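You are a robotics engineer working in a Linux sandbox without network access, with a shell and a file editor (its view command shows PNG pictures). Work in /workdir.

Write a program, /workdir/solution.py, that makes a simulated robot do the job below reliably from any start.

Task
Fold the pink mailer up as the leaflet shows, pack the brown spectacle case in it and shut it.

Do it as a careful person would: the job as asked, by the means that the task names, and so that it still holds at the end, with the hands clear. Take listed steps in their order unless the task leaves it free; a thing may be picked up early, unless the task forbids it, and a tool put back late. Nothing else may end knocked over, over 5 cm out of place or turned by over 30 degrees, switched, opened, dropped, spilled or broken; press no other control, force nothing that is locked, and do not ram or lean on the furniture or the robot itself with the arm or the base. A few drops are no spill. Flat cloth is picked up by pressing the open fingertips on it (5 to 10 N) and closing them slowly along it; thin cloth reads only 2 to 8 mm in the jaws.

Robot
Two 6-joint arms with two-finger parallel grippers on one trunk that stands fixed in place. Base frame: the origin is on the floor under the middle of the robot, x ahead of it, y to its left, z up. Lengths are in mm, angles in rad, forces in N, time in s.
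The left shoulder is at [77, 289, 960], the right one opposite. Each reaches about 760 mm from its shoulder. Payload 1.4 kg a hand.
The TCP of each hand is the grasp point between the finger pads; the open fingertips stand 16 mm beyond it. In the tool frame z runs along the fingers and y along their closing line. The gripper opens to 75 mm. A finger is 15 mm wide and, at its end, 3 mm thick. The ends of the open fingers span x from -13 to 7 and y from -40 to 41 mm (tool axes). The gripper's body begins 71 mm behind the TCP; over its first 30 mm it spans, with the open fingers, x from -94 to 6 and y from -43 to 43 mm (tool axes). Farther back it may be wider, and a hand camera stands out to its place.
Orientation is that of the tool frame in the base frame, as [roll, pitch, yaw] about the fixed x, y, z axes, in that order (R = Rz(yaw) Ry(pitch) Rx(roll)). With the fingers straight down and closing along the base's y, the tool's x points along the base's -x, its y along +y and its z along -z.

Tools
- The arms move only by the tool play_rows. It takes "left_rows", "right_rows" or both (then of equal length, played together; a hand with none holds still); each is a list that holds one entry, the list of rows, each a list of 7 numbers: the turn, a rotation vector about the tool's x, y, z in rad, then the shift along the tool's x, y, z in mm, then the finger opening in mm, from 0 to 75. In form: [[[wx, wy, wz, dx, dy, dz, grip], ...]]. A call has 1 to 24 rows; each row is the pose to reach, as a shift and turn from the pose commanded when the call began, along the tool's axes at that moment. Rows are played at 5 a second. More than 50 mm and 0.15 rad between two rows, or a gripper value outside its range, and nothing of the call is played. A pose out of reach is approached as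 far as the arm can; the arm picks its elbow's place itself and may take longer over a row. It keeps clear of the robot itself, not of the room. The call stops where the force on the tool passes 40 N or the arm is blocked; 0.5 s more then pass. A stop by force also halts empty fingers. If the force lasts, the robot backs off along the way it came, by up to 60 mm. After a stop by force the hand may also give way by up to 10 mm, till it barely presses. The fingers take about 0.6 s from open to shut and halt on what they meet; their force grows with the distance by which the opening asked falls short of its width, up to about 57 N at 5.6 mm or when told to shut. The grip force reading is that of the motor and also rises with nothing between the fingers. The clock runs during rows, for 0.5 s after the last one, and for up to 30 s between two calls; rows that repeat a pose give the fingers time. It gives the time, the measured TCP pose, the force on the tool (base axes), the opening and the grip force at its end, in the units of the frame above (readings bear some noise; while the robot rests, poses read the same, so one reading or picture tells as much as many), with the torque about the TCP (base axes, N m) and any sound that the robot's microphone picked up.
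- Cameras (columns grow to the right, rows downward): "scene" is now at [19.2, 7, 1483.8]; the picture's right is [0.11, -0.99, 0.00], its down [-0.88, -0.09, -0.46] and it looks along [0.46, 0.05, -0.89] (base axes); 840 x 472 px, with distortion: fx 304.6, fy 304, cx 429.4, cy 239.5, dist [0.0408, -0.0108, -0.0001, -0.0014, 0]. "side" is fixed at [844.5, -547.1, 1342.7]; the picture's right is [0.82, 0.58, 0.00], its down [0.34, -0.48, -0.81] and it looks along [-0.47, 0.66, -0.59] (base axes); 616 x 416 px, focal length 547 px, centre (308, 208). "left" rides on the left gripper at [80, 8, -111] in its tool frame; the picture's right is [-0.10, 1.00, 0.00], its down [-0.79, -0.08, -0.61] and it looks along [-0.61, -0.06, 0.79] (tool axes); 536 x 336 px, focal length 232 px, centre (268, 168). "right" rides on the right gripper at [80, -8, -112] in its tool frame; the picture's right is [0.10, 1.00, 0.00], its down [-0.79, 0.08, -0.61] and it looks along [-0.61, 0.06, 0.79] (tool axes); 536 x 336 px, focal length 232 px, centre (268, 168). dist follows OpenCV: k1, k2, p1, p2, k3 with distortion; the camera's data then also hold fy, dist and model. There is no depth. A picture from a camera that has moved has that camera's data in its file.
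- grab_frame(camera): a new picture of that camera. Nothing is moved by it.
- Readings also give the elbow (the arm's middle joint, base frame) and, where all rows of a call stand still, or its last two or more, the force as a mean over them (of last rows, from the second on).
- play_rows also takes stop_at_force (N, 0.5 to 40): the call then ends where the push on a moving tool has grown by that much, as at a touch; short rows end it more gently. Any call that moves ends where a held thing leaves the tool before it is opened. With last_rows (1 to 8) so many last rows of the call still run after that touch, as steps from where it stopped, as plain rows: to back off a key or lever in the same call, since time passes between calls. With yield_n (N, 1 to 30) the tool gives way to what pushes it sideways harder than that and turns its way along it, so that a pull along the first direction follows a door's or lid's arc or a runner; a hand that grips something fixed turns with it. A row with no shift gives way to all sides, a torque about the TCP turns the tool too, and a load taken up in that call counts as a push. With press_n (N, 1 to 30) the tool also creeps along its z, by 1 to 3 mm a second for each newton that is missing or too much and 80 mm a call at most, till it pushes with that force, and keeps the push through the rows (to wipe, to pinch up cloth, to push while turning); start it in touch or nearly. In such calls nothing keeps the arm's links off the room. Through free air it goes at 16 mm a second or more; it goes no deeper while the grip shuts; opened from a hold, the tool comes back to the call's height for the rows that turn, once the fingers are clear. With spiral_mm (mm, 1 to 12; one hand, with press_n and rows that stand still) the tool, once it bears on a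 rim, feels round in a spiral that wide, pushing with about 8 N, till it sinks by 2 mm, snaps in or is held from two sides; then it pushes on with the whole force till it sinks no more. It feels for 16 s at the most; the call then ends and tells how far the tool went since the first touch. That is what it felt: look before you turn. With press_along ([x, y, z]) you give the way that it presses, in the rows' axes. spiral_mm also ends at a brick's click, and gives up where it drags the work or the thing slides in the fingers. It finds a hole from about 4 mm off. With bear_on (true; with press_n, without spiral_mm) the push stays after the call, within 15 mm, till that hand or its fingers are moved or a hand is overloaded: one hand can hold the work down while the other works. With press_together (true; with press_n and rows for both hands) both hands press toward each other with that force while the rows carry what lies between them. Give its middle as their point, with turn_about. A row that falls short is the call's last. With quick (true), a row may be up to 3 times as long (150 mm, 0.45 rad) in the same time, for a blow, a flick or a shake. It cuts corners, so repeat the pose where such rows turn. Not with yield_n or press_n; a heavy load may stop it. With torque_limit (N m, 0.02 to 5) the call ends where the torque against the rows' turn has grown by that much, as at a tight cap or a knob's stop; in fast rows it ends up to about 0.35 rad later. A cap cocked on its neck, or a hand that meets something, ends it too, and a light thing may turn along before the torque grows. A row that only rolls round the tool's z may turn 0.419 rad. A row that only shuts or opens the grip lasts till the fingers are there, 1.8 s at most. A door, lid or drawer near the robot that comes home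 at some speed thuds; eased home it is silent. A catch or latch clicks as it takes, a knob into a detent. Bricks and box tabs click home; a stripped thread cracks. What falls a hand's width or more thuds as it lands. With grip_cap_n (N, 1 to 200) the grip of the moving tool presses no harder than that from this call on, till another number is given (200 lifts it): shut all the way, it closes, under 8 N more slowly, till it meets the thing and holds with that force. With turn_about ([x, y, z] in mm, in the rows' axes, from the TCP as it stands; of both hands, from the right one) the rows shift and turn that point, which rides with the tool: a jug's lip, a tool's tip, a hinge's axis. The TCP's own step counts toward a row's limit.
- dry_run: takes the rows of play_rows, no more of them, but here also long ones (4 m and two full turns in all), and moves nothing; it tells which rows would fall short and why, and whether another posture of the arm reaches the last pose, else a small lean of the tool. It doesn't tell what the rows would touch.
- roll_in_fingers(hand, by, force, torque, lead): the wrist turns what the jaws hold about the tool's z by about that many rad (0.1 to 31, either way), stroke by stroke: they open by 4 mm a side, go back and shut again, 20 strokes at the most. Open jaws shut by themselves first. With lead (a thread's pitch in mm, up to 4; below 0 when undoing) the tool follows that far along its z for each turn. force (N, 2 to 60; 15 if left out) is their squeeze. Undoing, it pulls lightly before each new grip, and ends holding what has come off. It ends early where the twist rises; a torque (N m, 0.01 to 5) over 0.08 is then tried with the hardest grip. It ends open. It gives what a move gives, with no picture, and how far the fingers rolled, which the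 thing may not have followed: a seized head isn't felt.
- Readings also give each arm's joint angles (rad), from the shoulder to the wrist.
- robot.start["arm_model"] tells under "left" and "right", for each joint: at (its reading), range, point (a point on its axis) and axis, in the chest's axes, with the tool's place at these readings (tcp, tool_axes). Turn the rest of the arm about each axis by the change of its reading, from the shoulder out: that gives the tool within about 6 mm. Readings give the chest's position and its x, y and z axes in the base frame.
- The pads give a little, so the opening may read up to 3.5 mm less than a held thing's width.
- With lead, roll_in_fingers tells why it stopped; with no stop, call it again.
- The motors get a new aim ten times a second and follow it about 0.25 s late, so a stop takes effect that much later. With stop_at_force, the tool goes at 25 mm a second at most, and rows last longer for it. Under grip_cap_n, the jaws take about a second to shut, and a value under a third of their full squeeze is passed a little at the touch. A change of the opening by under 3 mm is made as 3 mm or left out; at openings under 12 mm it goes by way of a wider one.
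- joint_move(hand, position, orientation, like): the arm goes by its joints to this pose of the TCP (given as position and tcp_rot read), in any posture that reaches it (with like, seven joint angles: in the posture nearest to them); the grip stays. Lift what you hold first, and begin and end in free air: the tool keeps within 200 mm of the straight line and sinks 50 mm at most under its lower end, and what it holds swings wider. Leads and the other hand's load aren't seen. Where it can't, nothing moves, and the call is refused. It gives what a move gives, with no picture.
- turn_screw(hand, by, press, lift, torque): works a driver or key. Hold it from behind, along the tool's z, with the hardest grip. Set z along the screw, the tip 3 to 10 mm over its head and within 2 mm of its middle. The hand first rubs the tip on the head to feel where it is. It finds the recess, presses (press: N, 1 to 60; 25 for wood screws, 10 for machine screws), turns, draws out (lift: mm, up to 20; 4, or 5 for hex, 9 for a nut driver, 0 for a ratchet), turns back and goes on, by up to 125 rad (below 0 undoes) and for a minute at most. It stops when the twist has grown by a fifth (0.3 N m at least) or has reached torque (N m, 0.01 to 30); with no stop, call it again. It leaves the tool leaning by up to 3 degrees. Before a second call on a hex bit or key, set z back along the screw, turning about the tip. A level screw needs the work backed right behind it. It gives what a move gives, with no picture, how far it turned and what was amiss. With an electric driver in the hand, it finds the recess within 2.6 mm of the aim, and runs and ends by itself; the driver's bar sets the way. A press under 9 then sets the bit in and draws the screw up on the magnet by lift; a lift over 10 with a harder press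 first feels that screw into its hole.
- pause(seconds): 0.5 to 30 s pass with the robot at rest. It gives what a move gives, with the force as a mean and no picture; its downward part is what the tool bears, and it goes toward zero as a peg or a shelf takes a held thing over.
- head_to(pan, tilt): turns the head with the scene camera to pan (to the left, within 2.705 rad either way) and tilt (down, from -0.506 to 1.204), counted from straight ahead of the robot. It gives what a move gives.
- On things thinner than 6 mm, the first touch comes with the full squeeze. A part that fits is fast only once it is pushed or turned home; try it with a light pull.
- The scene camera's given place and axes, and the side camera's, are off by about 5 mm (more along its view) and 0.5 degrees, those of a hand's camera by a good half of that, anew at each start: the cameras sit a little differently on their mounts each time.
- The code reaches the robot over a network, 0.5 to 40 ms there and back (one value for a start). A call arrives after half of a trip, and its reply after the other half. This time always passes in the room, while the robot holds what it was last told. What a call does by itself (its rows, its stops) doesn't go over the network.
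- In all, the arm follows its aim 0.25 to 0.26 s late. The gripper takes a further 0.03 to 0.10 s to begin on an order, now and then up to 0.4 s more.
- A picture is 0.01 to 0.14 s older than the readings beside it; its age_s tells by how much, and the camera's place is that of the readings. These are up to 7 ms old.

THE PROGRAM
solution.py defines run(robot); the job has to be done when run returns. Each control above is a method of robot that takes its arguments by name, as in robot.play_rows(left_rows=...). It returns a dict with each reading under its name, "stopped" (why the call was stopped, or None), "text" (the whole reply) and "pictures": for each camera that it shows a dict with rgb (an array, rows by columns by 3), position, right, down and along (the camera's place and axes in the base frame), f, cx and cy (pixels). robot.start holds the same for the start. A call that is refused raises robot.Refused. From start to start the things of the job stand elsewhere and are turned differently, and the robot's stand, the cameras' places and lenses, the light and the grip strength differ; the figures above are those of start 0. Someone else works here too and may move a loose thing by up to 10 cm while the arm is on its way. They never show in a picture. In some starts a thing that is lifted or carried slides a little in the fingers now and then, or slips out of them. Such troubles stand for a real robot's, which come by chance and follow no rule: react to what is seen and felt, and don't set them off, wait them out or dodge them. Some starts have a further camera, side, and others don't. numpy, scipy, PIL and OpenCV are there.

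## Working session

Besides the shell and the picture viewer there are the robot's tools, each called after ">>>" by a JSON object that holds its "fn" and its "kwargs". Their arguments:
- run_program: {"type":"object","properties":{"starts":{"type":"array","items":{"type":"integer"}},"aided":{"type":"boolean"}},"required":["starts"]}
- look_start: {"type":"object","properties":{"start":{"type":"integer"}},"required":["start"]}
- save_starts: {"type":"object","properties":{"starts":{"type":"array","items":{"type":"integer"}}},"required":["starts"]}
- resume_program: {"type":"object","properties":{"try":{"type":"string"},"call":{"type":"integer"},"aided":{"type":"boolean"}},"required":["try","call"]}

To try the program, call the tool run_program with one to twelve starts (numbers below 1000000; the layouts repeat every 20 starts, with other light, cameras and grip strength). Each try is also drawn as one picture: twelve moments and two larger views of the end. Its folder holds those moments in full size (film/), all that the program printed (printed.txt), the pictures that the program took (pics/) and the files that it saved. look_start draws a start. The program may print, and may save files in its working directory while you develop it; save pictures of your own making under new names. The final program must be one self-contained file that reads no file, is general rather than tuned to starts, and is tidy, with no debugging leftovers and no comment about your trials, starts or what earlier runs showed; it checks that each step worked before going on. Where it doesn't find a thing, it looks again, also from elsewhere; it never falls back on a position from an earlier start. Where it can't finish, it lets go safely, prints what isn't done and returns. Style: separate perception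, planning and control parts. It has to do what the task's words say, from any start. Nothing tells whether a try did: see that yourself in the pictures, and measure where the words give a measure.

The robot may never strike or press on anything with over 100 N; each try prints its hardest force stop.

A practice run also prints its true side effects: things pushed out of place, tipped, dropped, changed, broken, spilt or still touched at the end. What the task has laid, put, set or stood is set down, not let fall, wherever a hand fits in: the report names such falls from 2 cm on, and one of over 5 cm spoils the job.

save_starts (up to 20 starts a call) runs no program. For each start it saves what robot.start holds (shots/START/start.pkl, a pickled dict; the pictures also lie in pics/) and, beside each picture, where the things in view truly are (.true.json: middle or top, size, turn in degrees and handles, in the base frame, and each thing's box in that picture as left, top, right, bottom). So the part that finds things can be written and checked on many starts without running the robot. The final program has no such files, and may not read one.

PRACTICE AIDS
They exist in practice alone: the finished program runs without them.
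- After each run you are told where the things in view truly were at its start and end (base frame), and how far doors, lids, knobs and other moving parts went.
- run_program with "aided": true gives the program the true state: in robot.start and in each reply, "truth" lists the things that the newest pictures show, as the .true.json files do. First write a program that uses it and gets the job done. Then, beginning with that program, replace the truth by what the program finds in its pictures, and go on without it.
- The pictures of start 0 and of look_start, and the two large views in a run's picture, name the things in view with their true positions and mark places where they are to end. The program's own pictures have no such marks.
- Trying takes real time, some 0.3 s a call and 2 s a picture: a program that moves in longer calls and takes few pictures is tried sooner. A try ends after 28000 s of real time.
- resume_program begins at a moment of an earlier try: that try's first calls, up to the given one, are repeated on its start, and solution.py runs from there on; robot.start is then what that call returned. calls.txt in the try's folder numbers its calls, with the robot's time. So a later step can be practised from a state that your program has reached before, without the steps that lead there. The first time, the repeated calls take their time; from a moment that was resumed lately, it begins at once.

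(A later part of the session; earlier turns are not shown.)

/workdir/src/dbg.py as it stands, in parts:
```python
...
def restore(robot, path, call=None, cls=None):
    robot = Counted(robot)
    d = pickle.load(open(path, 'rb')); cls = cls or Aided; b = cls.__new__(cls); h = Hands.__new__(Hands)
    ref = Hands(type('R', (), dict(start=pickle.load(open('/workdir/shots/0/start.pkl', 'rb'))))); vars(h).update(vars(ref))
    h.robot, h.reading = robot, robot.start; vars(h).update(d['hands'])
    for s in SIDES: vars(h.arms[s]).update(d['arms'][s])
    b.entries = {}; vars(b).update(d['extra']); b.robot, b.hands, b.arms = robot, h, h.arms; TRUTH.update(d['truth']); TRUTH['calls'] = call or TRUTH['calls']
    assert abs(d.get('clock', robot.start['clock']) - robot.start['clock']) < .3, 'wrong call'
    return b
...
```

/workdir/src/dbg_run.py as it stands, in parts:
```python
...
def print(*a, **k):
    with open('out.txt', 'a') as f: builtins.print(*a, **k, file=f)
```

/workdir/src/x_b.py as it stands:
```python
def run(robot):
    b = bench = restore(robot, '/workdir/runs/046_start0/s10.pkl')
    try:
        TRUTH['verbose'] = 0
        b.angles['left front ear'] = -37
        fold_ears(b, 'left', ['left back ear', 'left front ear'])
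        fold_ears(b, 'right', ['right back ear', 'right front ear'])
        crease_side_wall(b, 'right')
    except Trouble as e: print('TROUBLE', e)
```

```bash
cd /workdir/src; cat p4_vision.py; sed -n 295,310p ../runs/046_start0/calls.txt | cut -c1-200; python3 -c "
import pickle
print({k:(v if k in ('clock','angles') else '') for k,v in pickle.load(open('/workdir/runs/046_start0/s10.pkl','rb')).items()})" 2>&1 | tail -1
```

```text
# ------------------------------------------------------------------ perception


def image_of(picture, points):
    """The pixels at which points in the camera's frame show."""
    depth = np.maximum(points[..., 2], 1)
    x, y = points[..., 0] / depth, points[..., 1] / depth
    if "dist" in picture:
        k1, k2, p1, p2 = picture["dist"][:4]
        r2 = np.minimum(x * x + y * y, 4)
        gain = 1 + k1 * r2 + k2 * r2 * r2
        x, y = (x * gain + 2 * p1 * x * y + p2 * (r2 + 2 * x * x),
                y * gain + p1 * (r2 + 2 * y * y) + 2 * p2 * x * y)
    return np.stack([picture["cx"] + picture["f"] * x,
                     picture["cy"] + picture.get("fy", picture["f"]) * y], -1) - 0.5


class View:
    """One picture with its camera."""

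    def __init__(self, picture, camera, table_colour=None):
        self.picture, self.camera, self.slack = picture, camera, np.full(6, 1e-3)
        self.rgb = cv2.GaussianBlur(picture["rgb"].astype(np.float32), (0, 0), 0.7) + 4
        self.chroma = np.log(self.rgb[..., [0, 2]] / self.rgb[..., [1]])
        self.free = np.ones(self.rgb.shape[:2], np.uint8)
        self.table_colour = self.find_table_colour() if table_colour is None else table_colour
        red, blue = np.moveaxis(self.chroma - self.table_colour, -1, 0)
        self.red, self.blue = red, blue
        self.pink = np.clip(np.minimum(red / 0.2, blue / 0.13), 0, 1).astype(np.float32)
        dark = (self.rgb[..., 1] < 0.4 * np.percentile(self.rgb[..., 1], 90)) & (red < 0.15)
        dark = cv2.morphologyEx(dark.astype(np.uint8), cv2.MORPH_OPEN, np.ones((5, 5)))
        self.free[cv2.dilate(dark, np.ones((3, 3))) > 0] = 0

    def project(self, points):
        return image_of(self.picture, apply(inverse(self.camera), points))

    def hide(self, points):
        """Leaves out the part of the picture that the hull of the points covers."""
        local = apply(inverse(self.camera), points)
        local = local[local[:, 2] > 10]
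        if len(local) > 2:
            hull = cv2.convexHull(np.round(image_of(self.picture, local)).astype(np.int32))
            cv2.fillConvexPoly(self.free, hull, 0)
            cv2.polylines(self.free, [hull], True, 0, 7)

    @staticmethod
    def sample(image, pixels, outside=0.0):
        return map_coordinates(image, [pixels[..., 1], pixels[..., 0]], order=1, cval=outside)

    def from_above(self, image, height=0.0):
        """The image as a map of the table, one cell for each point of GRID."""
        return self.sample(image.astype(np.float32), self.project(GRID + Z * height))

    def find_table_colour(self):
        green = self.from_above(self.rgb[..., 1])
        lit = green > 0.6 * np.percentile(green[green > 0], 90)
        colours = np.stack([self.from_above(self.chroma[..., k])[lit] for k in (0, 1)], -1)
        colours = colours[np.abs(colours - [0.06, -0.14]).max(1) < 0.16]
        return np.median(colours, 0)


CELL = 4.0
GRID = np.stack(np.meshgrid(np.arange(-100, 1000, CELL), np.arange(-560, 700, CELL), [TABLE_Z],
                            indexing="ij"), -1)[:, :, 0]


def cell_of(points):
    return (points[..., :2] - GRID[0, 0, :2]) / CELL


def find_blank(view, yaws=range(-180, 180, 3)):
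    """Matches the flat blank's shape on the table: its frame and the share of it that is seen."""
    pink = view.from_above(view.pink * view.free, BOARD)
    bare = view.from_above((np.hypot(view.red, view.blue) < 0.1) & (view.rgb[..., 1] > 70)
                           & (view.free > 0), BOARD)
    span = np.arange(-BLANK_REACH - 20, BLANK_REACH + 21, CELL)
    around = np.stack(np.meshgrid(span, span, [0], indexing="ij"), -1)[:, :, 0]
    best = (-np.inf, None)
    for yaw in yaws:
        inside = (panel_at(around @ turn(Z, yaw)) >= 0).astype(np.float32)
        ring = cv2.dilate(inside, np.ones((11, 11))) - inside
        score = (cv2.filter2D(pink, -1, inside - ring, borderType=cv2.BORDER_CONSTANT)
                 - cv2.filter2D(bare, -1, inside, borderType=cv2.BORDER_CONSTANT)) / inside.sum()
        if score.max() > best[0]:
            x, y, _ = GRID[np.unravel_index(score.argmax(), score.shape)]
            best = (score.max(), on_table(x, y, yaw))
    return best[1], best[0]


class Outline:
    """The mailer's edges that a view should show, for a guess at its frame and angles."""

    def __init__(self, view, frame, angles):
        poses = panel_poses(angles)
        eye = apply(inverse(frame), view.camera[:3, 3])
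        facing = np.sign([apply(inverse(p), eye)[2] for p in poses])
        flat = EDGE_POINT + Z * BOARD / 2 * facing[EDGE_PANEL, None]

        def place(points):
            return place_points(poses, EDGE_PANEL, points)

        def show(points):
            return view.project(apply(frame, place(points)))

        pixels = show(flat)
        along = show(flat + 0.5 * np.cross(Z, EDGE_NORMAL)) - pixels
        normals = along[:, ::-1] * [1, -1] / (np.linalg.norm(along, axis=1)[:, None] + 1e-9)
        spread = ((show(flat + 0.5 * EDGE_NORMAL) - pixels) * normals).sum(1) * 2
        normals *= np.sign(spread)[:, None]
        mm_a_pixel = 1 / np.maximum(np.abs(spread), 0.02)[:, None]
        ahead = apply(inverse(view.camera) @ frame, place(flat))[:, 2] > 20
        seen = (ahead & (np.abs(spread) > 0.1) & (view.sample(view.free, pixels) > 0)
                & (first_hit(poses, eye, place(flat - EDGE_NORMAL)) == EDGE_PANEL))
        behind = np.maximum(*[first_hit(poses, eye, place(flat + EDGE_NORMAL * (1 + k * mm_a_pixel)))
                              for k in (1, 3)])
        self.panel, self.flat, self.behind = EDGE_PANEL[seen], flat[seen], behind[seen]
        self.pixels, self.normals = pixels[seen], normals[seen]


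def place_points(poses, panels, points):
    return np.einsum("nij,nj->ni", poses[panels, :3, :3], points) + poses[panels, :3, 3]


def find_pink_rims(view, pixels, normals, reach):
    """Along each normal, the step from pink to something else: whether found, and how far off."""
    steps = np.arange(-reach - 3, reach + 3.1, 0.5)
    line = pixels[:, None] + normals[:, None] * steps[:, None]
    pink, free = view.sample(view.pink, line), view.sample(view.free, line)
    tint = view.sample(view.rgb[..., 0] - view.rgb[..., 1] * np.exp(view.table_colour[0]), line)
    inner, outer = (pink[:, :-12] + pink[:, 2:-10]) / 2, (pink[:, 12:] + pink[:, 10:-2]) / 2
    usable = (inner > 0.65) & (outer < 0.45) & (free[:, :-12] > 0) & (free[:, 12:] > 0)
    fall = np.maximum(tint[:, 5:-7] - tint[:, 7:-5], 0) * usable
    offsets = steps[6:-6]
    best = (fall * np.exp(-0.5 * (offsets / reach) ** 2)).argmax(1)
    fall = np.maximum(tint[:, 5:-7] - tint[:, 7:-5], 0) * (np.abs(offsets - offsets[best, None]) <= 2)
    found = usable[np.arange(len(best)), best] & (fall.max(1) > 2.5)
    return found, (fall ** 2 * offsets).sum(1) / ((fall ** 2).sum(1) + 1e-9)


class Fit:
    """Lays the mailer's outline on one or more views.

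    spread is how far its frame may be off (turns, then shifts, in its own axes);
    loose names the angles to fit as well, each with how far it may be off.
    """

    def __init__(self, views, frame, angles, spread, loose=None, reaches=(16, 8, 4, 2.5)):
        self.views, self.start, self.guess, self.loose = views, frame, angles, loose or {}
        spread = np.concatenate([spread, list(self.loose.values())] + [v.slack for v in views])
        self.x = np.zeros(len(spread))
        self.place()
        for reach in reaches:
            matches = [self.match(k, reach) for k in range(len(views))]
            for _ in range(4):
                parts = [self.misses(k, *match[:4]) for k, match in enumerate(matches)]
                miss, slopes = (np.concatenate(part) for part in zip(*parts))
                weighted = slopes.T / (max(reach / 4, 1.0) ** 2 + (2 * miss) ** 2)
                self.information = weighted @ slopes
                self.x -= np.linalg.solve(self.information + np.diag(spread ** -2.0),
                                          weighted @ miss + self.x / spread ** 2)
                self.place()
        self.share = (np.abs(miss) < 1.2).sum() / max(sum(match[4] for match in matches), 50)
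        self.doubt = np.sqrt(np.diag(np.linalg.inv(self.information + np.diag(spread ** -2.0))))

    def place(self):
        frame, folds, cameras = np.split(self.x, [6, 6 + len(self.loose)])
        self.frame = self.start @ nudge(frame)
        self.angles = {**self.guess, **{name: self.guess.get(name, 0) + change
                                        for name, change in zip(self.loose, folds)}}
        self.poses = panel_poses(self.angles)
        self.cameras = [view.camera @ nudge(change)
                        for view, change in zip(self.views, cameras.reshape(-1, 6))]

    def match(self, k, reach):
        """The outline's points that are found in a view, where, and how many were sought."""
        view = self.views[k]
        outline = Outline(view, view.camera @ inverse(self.cameras[k]) @ self.frame, self.angles)
        rim = np.flatnonzero(outline.behind < 0)
        found, offsets = find_pink_rims(view, outline.pixels[rim], outline.normals[rim], reach)
        use = rim[found]
        goals = outline.pixels[use] + outline.normals[use] * offsets[found, None]
        return outline.panel[use], outline.flat[use], goals, outline.normals[use], len(rim)

    def misses(self, k, panels, flat, goals, normals):
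        """By how many pixels the matched points are off, and how that changes with the fit."""
        def off(points):
            return ((image_of(self.views[k].picture, points) - goals) * normals).sum(1)

        def twist(points, gradient):
            return np.c_[np.radians(np.cross(points, gradient)), gradient]

        points, seen_from = place_points(self.poses, panels, flat), inverse(self.cameras[k]) @ self.frame
        local = apply(seen_from, points)
        gradient = np.stack([off(local + 0.1 * e) - off(local) for e in (X, Y, Z)], -1) / 0.1
        slopes = np.zeros((len(points), len(self.x)))
        slopes[:, :6] = twist(points, gradient @ seen_from[:3, :3])
        creases, axes = crease_lines(self.poses)
        for column, j in enumerate(map(NAMES.index, self.loose), 6):
            slopes[:, column] = CARRIES[j, panels] * np.radians(
                np.cross(points - creases[j], slopes[:, 3:6]) @ axes[j])
        first = 6 + len(self.loose) + 6 * k
        slopes[:, first:first + 6] = -twist(local, gradient)
        return off(local), slopes


def find_table(view, frame):
    """A map of how far inside the table's top each point of GRID lies."""
    green = view.from_above(view.rgb[..., 1])
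    bare = view.from_above(np.hypot(view.red, view.blue) < 0.09) > 0.5
    covered = view.from_above((view.pink > 0.3) | (view.red > 0.25)) > 0.5
    top = (bare & (green > 0.55 * np.percentile(green[bare], 80))) | covered
    top = cv2.morphologyEx(top.astype(np.uint8), cv2.MORPH_CLOSE, np.ones((4, 4)))
    labels = cv2.connectedComponents(cv2.morphologyEx(top, cv2.MORPH_OPEN, np.ones((9, 9))))[1]
    top = binary_fill_holes(labels == labels[tuple(cell_of(frame[:3, 3]).astype(int))])
    return distance_transform_edt(top) * CELL


def least_margin(table, points):
    return map_coordinates(table, cell_of(points).T, order=1).min()


def case_hull():
    """Points on the spectacle case, whose edges are rounded."""
    ball = [(cos(a) * cos(b), sin(a) * cos(b), sin(b))
            for a in range(0, 360, 30) for b in range(-90, 91, 30)]
    return np.array([Z * CASE[2] / 2 + np.sign(np.round(p, 3) + 1e-4) * (CASE / 2 - 11)
                     + np.multiply(p, 11) for p in ball])


CASE_HULL = case_hull()


def find_case(view, near=None):
    """The spectacle case's frame on the table, fitted to a brown patch; None if none fits."""
    brown = ((view.red > 0.26) & (view.blue < -0.06) & (view.free > 0)).astype(np.uint8)
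    brown = cv2.morphologyEx(brown, cv2.MORPH_CLOSE, np.ones((5, 5)))
    count, labels = cv2.connectedComponents(brown)
    cells = view.sample(labels, np.round(view.project(GRID + Z * CASE[2] / 2)))
    ways = np.array([(cos(a), sin(a)) for a in range(0, 360, 10)])
    best = (np.inf, None)
    for label in range(1, count):
        spots = GRID[cells == label][:, :2]
        if not 0.6 < len(spots) * CELL ** 2 / (CASE[0] * CASE[1]) < 3:
            continue
        if near is not None and np.linalg.norm(spots.mean(0) - near[:2]) > 200:
            continue
        extent = (np.argwhere(labels == label)[:, ::-1] @ ways.T).max(0)

        def misses(x):
            return (view.project(apply(on_table(*x), CASE_HULL)) @ ways.T).max(0) - extent

        along = np.linalg.svd(spots - spots.mean(0), full_matrices=False)[2][0]
        x = least_squares(misses, [*spots.mean(0), bearing(along)], loss="soft_l1").x
        scale = np.linalg.norm(on_table(*x)[:3, 3] - view.camera[:3, 3]) / view.picture["f"]
        miss = np.abs(misses(x)).mean() * scale
        if miss < min(best[0], 7):
            best = (miss, on_table(*x))
    return best[1]


def find_apexes(arm, pictures):
    """The pixels at which the open fingers' dark tips end in the hand's own pictures."""
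    grey = np.median([picture["rgb"].mean(-1) for picture in pictures], 0)
    steps = np.stack(np.meshgrid(*[np.arange(-14, 14.1, 0.25)] * 2), -1)
    apexes = []
    for guess in image_of(pictures[0], apply(inverse(arm.mount), APEXES)):
        patch = View.sample(grey, guess + steps)
        dark = steps[patch < np.percentile(patch, [3, 70]).mean()]
        top = dark[dark[:, 1] < dark[:, 1].min() + 1.5]
        apexes.append(guess + [top[:, 0].mean(), top[:, 1].min()])
    return np.array(apexes)


class Sighting:
    """The flat blank as a hand's camera saw it."""

    def __init__(self, joints, view, fit):
        self.joints, self.picture = joints, view.picture
        self.blank = inverse(view.camera) @ fit.frame
        doubt = (4 * np.linalg.inv(fit.information[:6, :6] + 1e-6 * np.eye(6))
                 + np.diag([0.15] * 3 + [0.7] * 3) ** 2)
        self.weight = np.linalg.cholesky(np.linalg.inv(doubt)).T


def calibrate(arms, sightings, frame):
    """Finds both arms' errors from their sightings of the blank, and returns its frame."""
    apexes = {side: find_apexes(arm, [s.picture for s in sightings[side]])
              for side, arm in arms.items()}

    def misses(x):
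        now, result = frame @ nudge(np.r_[0, 0, x[:3], 0]), [x[:3] / [3, 10, 10]]
        for (side, arm), errors in zip(arms.items(), x[3:].reshape(2, -1)):
            arm.errors = errors
            tips = image_of(sightings[side][0].picture, apply(inverse(arm.true_mount()), APEXES))
            result += [errors / arm.ERROR_SPREAD, (tips - apexes[side]).ravel() / 0.5]
            result += [s.weight @ difference(s.blank, inverse(arm.true_camera(s.joints)) @ now)
                       for s in sightings[side]]
        return np.concatenate(result)

    guess = np.zeros(3 + 2 * len(Arm.ERROR_SPREAD))
    best = least_squares(misses, guess, loss="soft_l1", f_scale=2, max_nfev=15).x
    return frame @ nudge(np.r_[0, 0, best[:3], 0]), np.sqrt(np.mean(misses(best) ** 2))


295 477.3 s grab_frame
296 479.3 s play_rows
297 481.5 s play_rows
298 484.9 s play_rows
299 489.4 s play_rows
300 489.5 s grab_frame
301 489.6 s grab_frame
302 489.6 s grab_frame
303 489.7 s grab_frame
{'clock': 489.4, 'frame': '', 'angles': {'left inner': 16.9, 'left top': -0.5, 'left front ear': -76.4, 'left outer': 0.1, 'right inner': 20.4, 'right front ear': -36.6, 'left back ear': -3.4, 'right top': -0.3, 'right outer': 0.2, 'left wing': -0.4, 'front': np.float64(90.10998000445461), 'right back ear': -3.4, 'back': np.float64(76.02770408515569), 'lid': 0.1, 'tuck': -0.0, 'right wing': 0.0}, 'table_colour': '', 'errors': '', 'mounts': '', 'arms': '', 'hands': '', 'truth': '', 'extra': ''}
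```

```bash
cd /workdir; cut -c1-230 runs/048_start0/out.txt | tail -40; tail -42 runs/048_start0/calls.txt | tr '\n' ';'; ls runs/048_start0 runs/048_start0/pics | head -50; grep LOOK runs/047_start0/out.txt
```

```text
clamp   l t684 tip [-96.   3.  24.] err [ 1.  1. -1.] rot 0 f [-1.  1.  0.] w0/0N box [ 1. -0.  2.] LI=17 LFE=74 RI=12 RFE=83 LBE=74 RT=42 RO=33 front=78 RBE=80 back=77
wiped   l t687 tip [-110.  -12.    1.] err [-14. -14.  -1.] rot 4 f [-2. -1. 23.] w0/0N box [ 1. -0.  2.] LI=17 LFE=50 RI=12 RFE=83 LBE=74 RT=42 RO=33 front=78 RBE=80 back=77
  r [128.   0.  31.] err [-4.  0.  3.] F2-1 box [ 1. -0.  2.] LFE=52 LO=2 RO=44 front=77 back=75 lid=4
  r [124.   1.  36.] err [ 1.  1. -0.] F2-1 box [ 1. -0.  2.] LFE=53 LO=3 RO=47 back=74 lid=6
  r [116.   1.  41.] err [ 3.  1. -1.] F2-0 box [ 1. -0.  2.] RO=61
  r [102.   1.  44.] err [ 2.  1. -0.] F2+0 box [ 1. -0.  2.] RFE=88 RO=84 RBE=87 back=75 lid=2
  r [101.   1.  49.] err [1. 1. 2.] F1+1 box [ 1. -0.  2.] LFE=50 LO=-0 RI=11 RFE=89 RT=30 RO=87 RBE=89 back=74 lid=1
  !! t700 ['stopped in row 2 (right hand): the held thing left the tool; the commanded pose is now the measured one']
  r [97.  7. 55.] err [-3.  7.  9.] F1+3 box [ 1. -5.  4.] LFE=54 RI=19 RFE=85 RT=65 RO=74 RBE=84 back=75 lid=-1
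  r [96.  7. 53.] err [-4.  7.  9.] F1+4 box [ 1. -5.  4.] RI=22 RT=74
  r [95.  6. 54.] err [-5.  6. 16.] F2+4 box [ 1. -5.  4.] RBE=85 lid=-1
  r [92.  7. 54.] err [-8.  7. 24.] F3+4 box [ 1. -5.  4.] RI=26 RFE=86 RT=72 RO=78 RBE=91
  r [88.  6. 52.] err [-12.   6.  28.] F3+4 box [ 1. -5.  4.] RFE=91 RO=82 RBE=100
squeeze r t708 tip [115.   9.  51.] err [-12.   9.  27.] rot 3 f [  2. -10.  25.] w0/44N box [ 1. -5.  4.] LI=17 LFE=52 RI=21 RFE=114 LBE=74 RT=71 RO=94 front=80 RBE=122 back=80 lid=-2
squeeze r t710 tip [115.   9.  51.] err [-12.   9.  27.] rot 3 f [ 2. -8. 24.] w0/44N box [ 1. -5.  4.] LI=17 LFE=52 RI=21 RFE=114 LBE=74 RT=72 RO=94 front=80 RBE=122 back=80
STATE sq clock 709.8
447
wipe    r t711 tip [114.   8.  51.] err [-1. -1. -0.] rot 0 f [1. 0. 9.] w0/44N box [ 1. -5.  4.] LI=17 LFE=52 RI=21 RFE=114 LBE=74 RT=72 RO=94 front=80 RBE=122 back=80
wipe    r t712 tip [114.   5.  50.] err [-1. -3. -1.] rot 1 f [ 1. -0. 17.] w0/44N box [ 1. -5.  4.] LI=17 LFE=52 RI=21 RFE=114 LBE=74 RT=72 RO=94 front=80 RBE=122 back=80
open    r t715 tip [112.   9.  54.] err [-2.  4.  4.] rot 1 f [ 1. -0.  2.] w30/0N box [ 1. -5.  4.] LI=17 LFE=52 RI=25 RFE=88 LBE=74 RT=71 RO=83 front=79 RBE=88 back=78 lid=-2
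413 661.6 s play_rows;414 664.0 s play_rows;415 666.0 s play_rows;416 666.0 s grab_frame;417 669.2 s play_rows;418 673.6 s play_rows;419 673.7 s grab_frame;420 673.7 s grab_frame;421 673.8 s grab_frame;422 673.9 s grab_frame;423 676.3 s play_rows;424 679.6 s play_rows;425 682.2 s play_rows;426 684.5 s play_rows;427 684.5 s grab_frame;428 686.7 s play_rows;429 686.7 s grab_frame;430 687.9 s play_rows;431 690.6 s play_rows;432 692.8 s play_rows;433 694.0 s play_rows;434 695.1 s play_rows;435 696.3 s play_rows;436 697.4 s play_rows;437 698.4 s play_rows;438 700.0 s play_rows;439 701.0 s play_rows;440 702.1 s play_rows;441 703.6 s play_rows;442 704.5 s play_rows;443 705.5 s play_rows;444 708.0 s play_rows;445 708.0 s grab_frame;446 709.8 s play_rows;447 709.9 s grab_frame;448 711.0 s play_rows;449 711.0 s grab_frame;450 712.2 s play_rows;451 712.2 s grab_frame;452 713.8 s play_rows;453 715.1 s play_rows;454 715.2 s grab_frame;runs/048_start0:
calls.txt
film
film.png
out.txt
pics
printed.txt
solution.py
sq.pkl

runs/048_start0/pics:
482_side.json
482_side.png
487_side.json
487_side.png
489_side.json
489_side.png
506_side.json
506_side.png
508_side.json
508_side.png
510_side.json
510_side.png
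512_side.json
512_side.png
515_side.json
515_side.png
LOOK14 call 422 t674 at 414,-15,-76 moved [-0.  1. -2.] vs [-1.  0. -2.] 0.90 LI=17 LFE=74 RI=12 RFE=83 LBE=74 RT=42 RO=33 front=78 RBE=80 back=77
```

```bash
cd /workdir; grep -H "squeeze" runs/*/out.txt | cut -c1-220 | tail -20; sed -n '/LOOK14/,$p' runs/047_start0/out.txt | cut -c1-220
```

```text
runs/037_start0/out.txt:squeeze r t647 tip [80.  3. 41.] err [-15.   3.  24.] rot 4 f [  2. -10.  31.] w31/22N box [ 0. -0.  1.] LI=17 LFE=80 RI=99 RFE=120 LBE=82 RT=2 RO=100 front=68 RBE=131 back=72
runs/037_start0/out.txt:squeeze r t648 tip [80.  3. 41.] err [-15.   3.  24.] rot 4 f [ 2. -9. 31.] w30/32N box [ 0. -0.  1.] LI=17 LFE=80 RI=101 RFE=120 LBE=82 RO=100 front=68 RBE=130 back=72
runs/038_start0/out.txt:squeeze r t644 tip [82.  2. 39.] err [-11.   2.  22.] rot 4 f [  3. -10.  26.] w30/12N box [ 0. -0.  1.] LI=17 LFE=80 RI=106 RFE=95 LBE=82 RT=13 RO=92 front=69 RBE=94 back=66
runs/038_start0/out.txt:squeeze r t646 tip [83.  1. 38.] err [-10.   1.  21.] rot 4 f [  3. -10.  28.] w30/22N box [ 0. -0.  1.] LI=17 LFE=80 RI=108 RFE=94 LBE=82 RT=11 RO=92 front=69 RBE=93 back=66
runs/038_start0/out.txt:squeeze r t648 tip [84.  2. 39.] err [-9.  2. 22.] rot 4 f [  3. -10.  26.] w29/30N box [ 0. -0.  1.] LI=17 LFE=80 RI=110 RFE=92 LBE=82 RT=10 RO=91 front=69 RBE=92 back=66
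runs/040_start0/out.txt:squeeze r t692 tip [91. -1. 28.] err [-2. -1. 11.] rot 1 f [ 1. -4. 13.] w15/8N box [ 0. -1.  1.] LI=17 LFE=79 RI=124 RFE=90 LBE=74 RT=39 RO=90 front=84 RBE=90 back=79
runs/040_start0/out.txt:squeeze r t694 tip [93. -1. 26.] err [-0. -1.  9.] rot 0 f [ 1. -6. 10.] w10/22N box [ 0. -1.  1.] LI=17 LFE=80 RI=124 RFE=90 LBE=72 RT=50 RO=90 front=85 RBE=90 back=81
runs/040_start0/out.txt:squeeze r t696 tip [94. -1. 25.] err [ 1. -1.  8.] rot 0 f [ 1. -4. 11.] w8/30N box [ 0. -1.  1.] LI=17 LFE=80 RI=122 RFE=90 LBE=72 RT=56 RO=91 front=85 RBE=90 back=81
runs/041_start0/out.txt:squeeze r t701 tip [88.  1. 29.] err [-1.  1.  5.] rot 0 f [ 2. -2.  6.] w21/9N box [ 0. -1.  0.] LI=17 LFE=85 RI=132 RFE=90 LBE=84 RT=16 RO=90 front=84 RBE=90 back=80
runs/041_start0/out.txt:squeeze r t703 tip [91.  2. 29.] err [2. 2. 5.] rot 1 f [ 2. -2.  8.] w14/20N box [ 0. -1.  0.] LI=17 LFE=85 RI=127 RFE=90 LBE=82 RT=37 RO=90 front=84 RBE=90 back=80 lid=2
runs/041_start0/out.txt:squeeze r t705 tip [93.  1. 29.] err [5. 1. 5.] rot 1 f [ 2. -1.  5.] w9/31N box [ 0. -1.  0.] LI=17 LFE=84 RI=124 RFE=90 LBE=82 RT=52 RO=91 front=85 RBE=90 back=81
runs/042_start0/out.txt:squeeze r t690 tip [94. -0. 28.] err [ 5. -0.  4.] rot 1 f [ 3. -5.  6.] w8/43N box [ 0. -1.  0.] LI=17 LFE=84 RI=123 RFE=90 LBE=82 RT=55 RO=91 front=84 RBE=90 back=80
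runs/044_start0/out.txt:squeeze r t684 tip [120.  -1.  22.] err [-7. -1. -2.] rot 1 f [ 0. -1.  1.] w2/32N box [  1. -67.  -8.] LI=17 LFE=67 RI=20 RFE=82 LBE=81 RT=51 RO=17 front=69 RBE=80 back=65
runs/044_start0/out.txt:squeeze r t686 tip [120.  -1.  22.] err [-7. -1. -2.] rot 1 f [-0. -2.  1.] w2/32N box [  1. -67.  -8.] LI=17 LFE=67 RI=20 RFE=82 LBE=81 RT=51 RO=17 front=69 RBE=80 back=65
runs/045_start0/out.txt:squeeze r t684 tip [122.  -8.  22.] err [-5. -8. -2.] rot 3 f [ 2. -3.  3.] w35/13N box [ -1. -26.  -2.] LI=17 LFE=55 RI=7 RFE=89 LBE=55 RT=45 RO=66 front=92 RBE=82 back=77
runs/045_start0/out.txt:squeeze r t686 tip [122.  -8.  22.] err [-5. -8. -2.] rot 3 f [ 1. -1.  3.] w35/22N box [ -1. -26.  -2.] LI=17 LFE=54 RI=7 RFE=89 LBE=55 RT=45 RO=66 front=92 RBE=82 back=77
runs/047_start0/out.txt:squeeze r t701 tip [125.   1.  36.] err [-2.  1. 12.] rot 0 f [ 3. -5. 15.] w20/7N box [ 1. -0.  2.] LI=17 LFE=74 RI=100 RFE=94 LBE=74 RT=45 RO=91 front=78 RBE=94 back=77
runs/047_start0/out.txt:squeeze r t703 tip [126.   1.  36.] err [-1.  1. 12.] rot 0 f [ 3. -5. 14.] w17/20N box [ 1. -0.  2.] LI=17 LFE=74 RI=108 RFE=93 LBE=74 RT=43 RO=91 front=78 RBE=93 back=78
runs/048_start0/out.txt:squeeze r t708 tip [115.   9.  51.] err [-12.   9.  27.] rot 3 f [  2. -10.  25.] w0/44N box [ 1. -5.  4.] LI=17 LFE=52 RI=21 RFE=114 LBE=74 RT=71 RO=94 front=80 RBE=122 back=80 lid=-2
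runs/048_start0/out.txt:squeeze r t710 tip [115.   9.  51.] err [-12.   9.  27.] rot 3 f [ 2. -8. 24.] w0/44N box [ 1. -5.  4.] LI=17 LFE=52 RI=21 RFE=114 LBE=74 RT=72 RO=94 front=80 RBE=122 back=80
LOOK14 call 422 t674 at 414,-15,-76 moved [-0.  1. -2.] vs [-1.  0. -2.] 0.90 LI=17 LFE=74 RI=12 RFE=83 LBE=74 RT=42 RO=33 front=78 RBE=80 back=77
      ('l', array([404., 151., 984.]), array([-2.,  2.,  0.])) ('r', array([ 252., -378.,  988.]), array([ 1., -0.,  1.]))
      ('l', array([342.,  24., 844.]), array([ 2., -2., -0.])) ('r', array([ 251., -377.,  988.]), array([ 2., -0.,  0.]))
      ('l', array([374.,  34., 758.]), array([-2.,  0., 19.])) ('r', array([ 251., -377.,  988.]), array([1., 0., 1.]))
      ('l', array([374.,  34., 758.]), array([-1.,  0., 19.])) ('r', array([ 418., -207.,  853.]), array([-2., -0.,  1.]))
      ('l', array([374.,  34., 758.]), array([-1., -0., 20.])) ('r', array([ 432., -143.,  789.]), array([ 0., -1.,  0.]))
      ('l', array([374.,  34., 758.]), array([ 0.,  1., 21.])) ('r', array([ 428., -134.,  800.]), array([ 2., -2., -2.]))
  r [127.   0.  28.] err [-5.  0.  0.] F2-1 box [ 1. -0.  2.] RO=50 lid=-0
      ('l', array([374.,  34., 758.]), array([ 0.,  0., 20.])) ('r', array([ 426., -130.,  804.]), array([ 2., -1., -1.]))
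  r [123.  -1.  34.] err [-0. -1. -2.] F2-1 box [ 1. -0.  2.] RO=59
      ('l', array([374.,  34., 758.]), array([-0.,  2., 20.])) ('r', array([ 424., -121.,  807.]), array([ 2., -2., -2.]))
  r [114.  -1.  39.] err [ 2. -1. -3.] F2+0 box [ 1. -0.  2.] RFE=84 RO=72 RBE=84 back=76
      ('l', array([374.,  34., 758.]), array([-2.,  0., 20.])) ('r', array([ 421., -109.,  810.]), array([ 0., -2., -1.]))
  r [102.  -1.  42.] err [ 2. -1. -2.] F2+0 box [ 1. -0.  2.] RFE=89 RO=88 RBE=90
      ('l', array([374.,  34., 758.]), array([-1.,  0., 19.])) ('r', array([ 423., -118.,  806.]), array([-1., -1.,  1.]))
  r [101.  -1.  45.] err [ 1. -1. -2.] F1+0 box [ 1. -0.  2.] RT=41 RO=87 RBE=89
      ('l', array([374.,  34., 758.]), array([-1.,  0., 20.])) ('r', array([ 421., -118.,  801.]), array([ 0., -2., -0.]))
  r [101.  -1.  45.] err [ 1. -1. -1.] F1-0 box [ 1. -0.  2.] RI=18 RFE=91 RT=45 RO=89 RBE=92
      ('l', array([374.,  34., 758.]), array([-0., -0., 20.])) ('r', array([ 419., -115.,  800.]), array([-1., -2.,  0.]))
  r [100.  -1.  44.] err [-0. -1.  0.] F1-0 box [ 1. -0.  2.] RI=28 RFE=95 RT=56 RO=90 RBE=96
      ('l', array([374.,  34., 758.]), array([-1.,  0., 19.])) ('r', array([ 419., -113.,  795.]), array([-2., -3.,  4.]))
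  r [98.  0. 41.] err [-2.  0.  3.] F2+0 box [ 1. -0.  2.] RI=41 RFE=100 RT=60 RO=92 RBE=102 back=76
      ('l', array([374.,  34., 758.]), array([-1., -1., 19.])) ('r', array([ 420., -115.,  791.]), array([-3., -4.,  8.]))
  r [97.  1. 38.] err [-3.  1.  8.] F3+2 box [ 1. -0.  2.] RI=71 RT=52 RBE=99
      ('l', array([374.,  34., 758.]), array([-1.,  0., 18.])) ('r', array([ 421., -118.,  790.]), array([-6., -4., 16.]))
  r [97.  1. 37.] err [-3.  1. 13.] F3+4 box [ 1. -0.  2.] RI=94 RFE=95 RT=46 RO=92 RBE=95
      ('l', array([374.,  34., 758.]), array([-1.,  0., 19.])) ('r', array([ 421., -118.,  789.]), array([-5., -4., 15.]))
squeeze r t701 tip [125.   1.  36.] err [-2.  1. 12.] rot 0 f [ 3. -5. 15.] w20/7N box [ 1. -0.  2.] LI=17 LFE=74 RI=100 RFE=94 LBE=74 RT=45 RO=91 front=78 RBE=94 back=77
      ('l', array([374.,  34., 758.]), array([-1.,  0., 18.])) ('r', array([ 422., -120.,  789.]), array([-5., -4., 14.]))
squeeze r t703 tip [126.   1.  36.] err [-1.  1. 12.] rot 0 f [ 3. -5. 14.] w17/20N box [ 1. -0.  2.] LI=17 LFE=74 RI=108 RFE=93 LBE=74 RT=43 RO=91 front=78 RBE=93 back=78
STATE sq clock 702.7
441
      ('l', array([374.,  34., 758.]), array([-1.,  1., 21.])) ('r', array([ 421., -121.,  789.]), array([ 1., -0.,  6.]))
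wipe    r t704 tip [128.   0.  35.] err [ 1. -1. -1.] rot 0 f [1. 1. 6.] w17/12N box [ 1. -0.  2.] LI=17 LFE=74 RI=108 RFE=93 LBE=74 RT=43 RO=91 front=78 RBE=93 back=78
      ('l', array([374.,  34., 758.]), array([-0.,  1., 20.])) ('r', array([ 419., -122.,  788.]), array([ 0., -1., 15.]))
wipe    r t705 tip [128.  -3.  34.] err [ 2. -4. -2.] rot 1 f [ 1.  0. 15.] w16/9N box [ 1. -0.  2.] LI=17 LFE=74 RI=109 RFE=92 LBE=74 RT=45 RO=91 front=79 RBE=93 back=79
      ('l', array([374.,  34., 758.]), array([-1.,  1., 20.])) ('r', array([ 415., -123.,  783.]), array([ 1., -1., 21.]))
wipe    r t706 tip [129.  -6.  29.] err [ 2. -8. -7.] rot 2 f [ 2.  1. 21.] w16/9N box [ 1. -0.  2.] LI=17 LFE=74 RI=109 RFE=92 LBE=74 RT=48 RO=91 front=79 RBE=92 back=79
      ('l', array([374.,  34., 758.]), array([-2.,  1., 22.])) ('r', array([ 422., -122.,  782.]), array([ 0., -1., -1.]))
      ('l', array([374.,  34., 758.]), array([-1., -0., 20.])) ('r', array([ 421., -121.,  781.]), array([0., 0., 1.]))
open    r t710 tip [128.   0.  29.] err [-1.  7. -0.] rot 2 f [-0.  1.  1.] w30/1N box [ 1. -0.  2.] LI=17 LFE=74 RI=93 RFE=89 LBE=74 RT=55 RO=88 front=80 RBE=89 back=80
```

```bash
cd /workdir/src; sed -i "s/< .3, 'wrong call'/< .6, 'wrong call'/" dbg.py; ./mk x_b.py; grep -A3 "^squeeze" ../runs/04[012]_start0/out.txt | grep -v squeeze | cut -c1-220
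```

```text
../runs/040_start0/out.txt-LOOK14 call 458 t708 at 388,-20,-73 moved [  2.  -3. -26.] vs [-0.  2. -1.] 0.84 LI=18 LFE=62 LO=3 RI=72 RFE=83 LBE=64 RT=19 RO=46 front=76 RBE=80 back=72
--
../runs/041_start0/out.txt-ease    r t706 tip [92.  1. 24.] err [3. 1. 0.] rot 1 f [ 2. -2.  3.] w13/8N box [ 0. -1.  0.] LI=17 LFE=84 RI=124 RFE=90 LBE=81 RT=45 RO=90 front=85 RBE=90 back=81
../runs/041_start0/out.txt-open    r t708 tip [88. -2. 21.] err [-0. -2. -3.] rot 1 f [ 0. -1.  2.] w45/0N box [ 0. -1.  0.] LI=17 LFE=84 RI=110 RFE=89 LBE=81 RT=34 RO=87 front=85 RBE=89 back=81
../runs/041_start0/out.txt-LOOK14 call 472 t719 at 413,-16,-76 moved [-0. -0. -1.] vs [-0.  1. -1.] 0.87 LI=17 LFE=80 RI=77 RFE=83 LBE=81 RT=23 RO=58 front=79 RBE=80 back=77
--
../runs/042_start0/out.txt-crimp   r t694 tip [103. -29.  22.] err [ 4.  1. -5.] rot 1 f [1. 2. 4.] w30/2N box [-2.  0. -3.] LI=17 LFE=81 RI=93 RFE=88 LBE=77 RT=32 RO=80 front=87 RBE=88 back=84
../runs/042_start0/out.txt-STATE mid clock 697.7
../runs/042_start0/out.txt-calls 441
```

>>> {"fn": "resume_program", "kwargs": {"try": "046_start0", "call": 303, "aided": true}}

```text
start 0: the program ran to its end; ended at 661 s after 113 calls; force stops 0; side effects: none; picture: runs/057_start0/film.png
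truly, at the start (base frame, mm): pink mailer middle [401.0, 27.0, 741.0], turned -80.0 degrees; brown spectacle case middle [606.0, -123.0, 756.0], turned -175.0 degrees; pink mailer inside top [405.0, 28.0, 743.0], turned -80.0 degrees; pink mailer left front ear middle [301.0, 131.0, 741.0], turned to -0.0 degrees (shut 90.0, open 0.0); pink mailer left outer wall middle [380.0, 149.0, 741.0], turned to -0.0 degrees (shut 90.0, open 0.0); pink mailer front wall middle [321.0, 13.0, 741.0], turned to 0.0 degrees (shut 90.0, open 0.0); pink mailer left wall top middle [375.0, 178.0, 741.0], turned to 0.0 degrees (shut 90.0, open 0.0); pink mailer left inner wall middle [370.0, 206.0, 741.0], turned to 0.0 degrees (shut 90.0, open 0.0); pink mailer right front ear middle [342.0, -105.0, 741.0], turned to -0.0 degrees (shut 90.0, open 0.0); pink mailer left back ear middle [460.0, 159.0, 741.0], turned to 0.0 degrees (shut 90.0, open 0.0); pink mailer right wall top middle [428.0, -123.0, 741.0], turned to 0.0 degrees (shut 90.0, open 0.0); pink mailer right outer wall middle [423.0, -95.0, 741.0], turned to -0.0 degrees (shut 90.0, open 0.0); pink mailer back wall middle [482.0, 41.0, 741.0], turned to -0.0 degrees (shut 90.0, open 0.0); pink mailer right inner wall middle [433.0, -151.0, 741.0], turned to 0.0 degrees (shut 90.0, open 0.0); pink mailer left lid wing middle [544.0, 159.0, 741.0], turned to 0.0 degrees (shut 90.0, open 0.0); pink mailer right back ear middle [501.0, -77.0, 741.0], turned to 0.0 degrees (shut 90.0, open 0.0)
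truly, at the end (base frame, mm): pink mailer middle [402.0, -27.0, 741.0], turned -77.0 degrees; brown spectacle case middle [620.0, -301.0, 756.0], turned 173.0 degrees; pink mailer inside top [406.0, -26.0, 743.0], turned -77.0 degrees; pink mailer right inner wall middle [435.0, -171.0, 798.0], turned to 11.5 degrees (shut 90.0, open 0.0); pink mailer right wall top middle [434.0, -167.0, 770.0], turned to 41.6 degrees (shut 90.0, open 0.0); pink mailer right front ear middle [387.0, -131.0, 770.0], turned to 82.8 degrees (shut 90.0, open 0.0); pink mailer left lid wing middle [479.0, 99.0, 838.0], turned to -0.4 degrees (shut 90.0, open 0.0); pink mailer right outer wall middle [429.0, -144.0, 754.0], turned to 29.8 degrees (shut 90.0, open 0.0); pink mailer right lid wing middle [526.0, -106.0, 838.0], turned to 0.0 degrees (shut 90.0, open 0.0); pink mailer left front ear middle [344.0, 60.0, 770.0], turned to 85.0 degrees (shut 90.0, open 0.0); pink mailer right back ear middle [468.0, -113.0, 774.0], turned to 80.0 degrees (shut 90.0, open 0.0); pink mailer left back ear middle [424.0, 80.0, 774.0], turned to 81.2 degrees (shut 90.0, open 0.0); pink mailer left inner wall middle [362.0, 149.0, 750.0], turned to 16.9 degrees (shut 90.0, open 0.0); pink mailer left wall top middle [368.0, 122.0, 742.0], turned to -0.5 degrees (shut 90.0, open 0.0); pink mailer left outer wall middle [375.0, 94.0, 742.0], turned to 0.9 degrees (shut 90.0, open 0.0); pink mailer tuck flap middle [534.0, 3.0, 906.0], turned to -0.0 degrees (shut 90.0, open 0.0)
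truly, parts that move: pink mailer left front ear turns from 90 (shut) to 0 (open) degrees: -0 at the start, -38.6 to 165 on the way, 85 at the end; pink mailer left outer wall turns from 90 (shut) to 0 (open) degrees: -0 at the start, -0 to 1.1 on the way, 0.9 at the end; pink mailer front wall turns from 90 (shut) to 0 (open) degrees: 0 at the start, 0 to 90 on the way, 77.5 at the end; pink mailer left wall top turns from 90 (shut) to 0 (open) degrees: 0 at the start, -0.5 to 0 on the way, -0.5 at the end; pink mailer left inner wall turns from 90 (shut) to 0 (open) degrees: 0 at the start, 0 to 16.9 on the way, 16.9 at the end; pink mailer right front ear turns from 90 (shut) to 0 (open) degrees: -0 at the start, -36.6 to 157.5 on the way, 82.8 at the end; pink mailer left back ear turns from 90 (shut) to 0 (open) degrees: 0 at the start, -3.4 to 157 on the way, 81.2 at the end; pink mailer right wall top turns from 90 (shut) to 0 (open) degrees: 0 at the start, -0.3 to 89.6 on the way, 41.6 at the end
```

```bash
cd /workdir; ./last | cut -c1-220
```

```text
/workdir/runs/057_start0
end     l t516 tip [-60.  43.  24.] err [-0.  0. -1.] rot 0 f [-2. -1.  1.] w0/41N box [0. 0. 0.] LI=17 LFE=-38 RI=20 RFE=-37 LBE=157 front=90 RBE=-3 back=67
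end     l t539 tip [-57. -40.  24.] err [ 5. -7.  3.] rot 2 f [-1.  0. -1.] w0/41N box [0. 0. 0.] LI=17 LFE=156 RI=20 RFE=-37 LBE=81 front=78 RBE=-3 back=67
LOOK11 call 341 t549 at 413,-15,-76 moved [ 0. -0. -1.] vs [-0. -0. -2.] 0.88 LI=17 LFE=85 RI=20 RFE=-37 LBE=81 front=78 RBE=-3 back=68
end     r t578 tip [59. 46. 25.] err [-1. -1. -2.] rot 0 f [ 0. -2.  2.] w0/44N box [0. 0. 2.] LI=17 LFE=85 RI=20 RFE=-37 LBE=81 front=78 RBE=154 back=64
end     r t601 tip [ 61. -41.  23.] err [-0. -1. -2.] rot 1 f [ 1.  1. -0.] w0/44N box [0. 0. 2.] LI=17 LFE=85 RI=20 RFE=158 LBE=81 front=78 RBE=80 back=64
LOOK12 call 379 t610 at 413,-15,-76 moved [-0.  0. -0.] vs [-0.  0. -2.] 0.92 LI=17 LFE=85 RI=20 RFE=83 LBE=81 front=78 RBE=80 back=64
  !! t635 ['stopped in row 1 (right hand): the held thing left the tool; the commanded pose is now the measured one']
clamp   r t638 tip [139.   1.  28.] err [-0.  1.  1.] rot 1 f [ 2. -2.  3.] w2/57N box [ 0. -1.  2.] LI=17 LFE=85 RI=3 RFE=83 LBE=81 RT=22 RO=38 front=78 RBE=80 back=64
crease  r t639 tip [143.   1.  25.] err [-1.  1.  2.] rot 1 f [-1. -2.  1.] w2/56N box [ 0. -1.  3.] LI=17 LFE=85 RI=3 RFE=83 LBE=81 RT=38 RO=34 front=78 RBE=80 back=64
crease  r t640 tip [147.   1.  17.] err [0. 1. 2.] rot 1 f [ 1. -0.  5.] w2/57N box [ 0. -1.  3.] LI=17 LFE=85 RI=5 RFE=83 LBE=81 RT=60 RO=23 front=78 RBE=80 back=64
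crease  r t641 tip [149.   0.  11.] err [0. 0. 3.] rot 1 f [ 1. -2.  8.] w2/57N box [ 0. -1.  3.] LI=17 LFE=85 RI=6 RFE=83 LBE=81 RT=80 RO=13 front=78 RBE=80 back=64
crease  r t642 tip [149.   0.   8.] err [0. 0. 4.] rot 1 f [ 2. -2. 10.] w2/58N box [ 0. -1.  3.] LI=17 LFE=85 RI=10 RFE=83 LBE=81 RT=90 RO=9 front=78 RBE=80 back=64
crease  r t643 tip [147.   1.  16.] err [-0.  1.  2.] rot 1 f [-1.  1.  0.] w2/57N box [ 0. -1.  2.] LI=17 LFE=85 RI=6 RFE=83 LBE=81 RT=80 RO=18 front=78 RBE=80 back=64
crease  r t645 tip [139.   1.  30.] err [-2.  1.  0.] rot 1 f [ 0.  1. -2.] w2/57N box [ 0. -1.  2.] LI=17 LFE=85 RI=4 RFE=83 LBE=81 RT=62 RO=36 front=78 RBE=80 back=64
crease  r t646 tip [129.   0.  42.] err [-2.  0.  1.] rot 1 f [ 1.  2. -2.] w2/56N box [ 0. -0.  2.] LI=17 LFE=85 RI=3 RFE=83 LBE=81 RT=44 RO=54 front=78 RBE=80 back=64
crease  r t647 tip [120.   0.  46.] err [-2.  0. -0.] rot 1 f [ 2. -1. -2.] w2/57N box [ 0. -0.  2.] LI=17 LFE=85 RI=3 RFE=83 LBE=81 RT=34 RO=65 front=78 RBE=80 back=64
crease  r t648 tip [132.   0.  39.] err [-0.  0. -1.] rot 1 f [-1.  2. -2.] w2/57N box [ 0. -0.  2.] LI=17 LFE=85 RI=2 RFE=83 LBE=81 RT=41 RO=51 front=78 RBE=80 back=64
crease  r t649 tip [141.   1.  31.] err [-0.  1.  1.] rot 1 f [-1. -0. -0.] w2/57N box [0. 0. 3.] LI=17 LFE=85 RI=2 RFE=83 LBE=81 RT=42 RO=38 front=78 RBE=80 back=64
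open    r t651 tip [141.   0.  30.] err [-0.  0.  1.] rot 1 f [-1. -1.  0.] w30/0N box [0. 0. 3.] LI=17 LFE=85 RI=12 RFE=83 LBE=81 RT=42 RO=30 front=78 RBE=80 back=64
LOOK13 call 416 t661 at 413,-16,-76 moved [-0.  1. -0.] vs [-0.  1. -2.] 0.88 LI=17 LFE=85 RI=12 RFE=83 LBE=81 RT=42 RO=30 front=78 RBE=80 back=64
```

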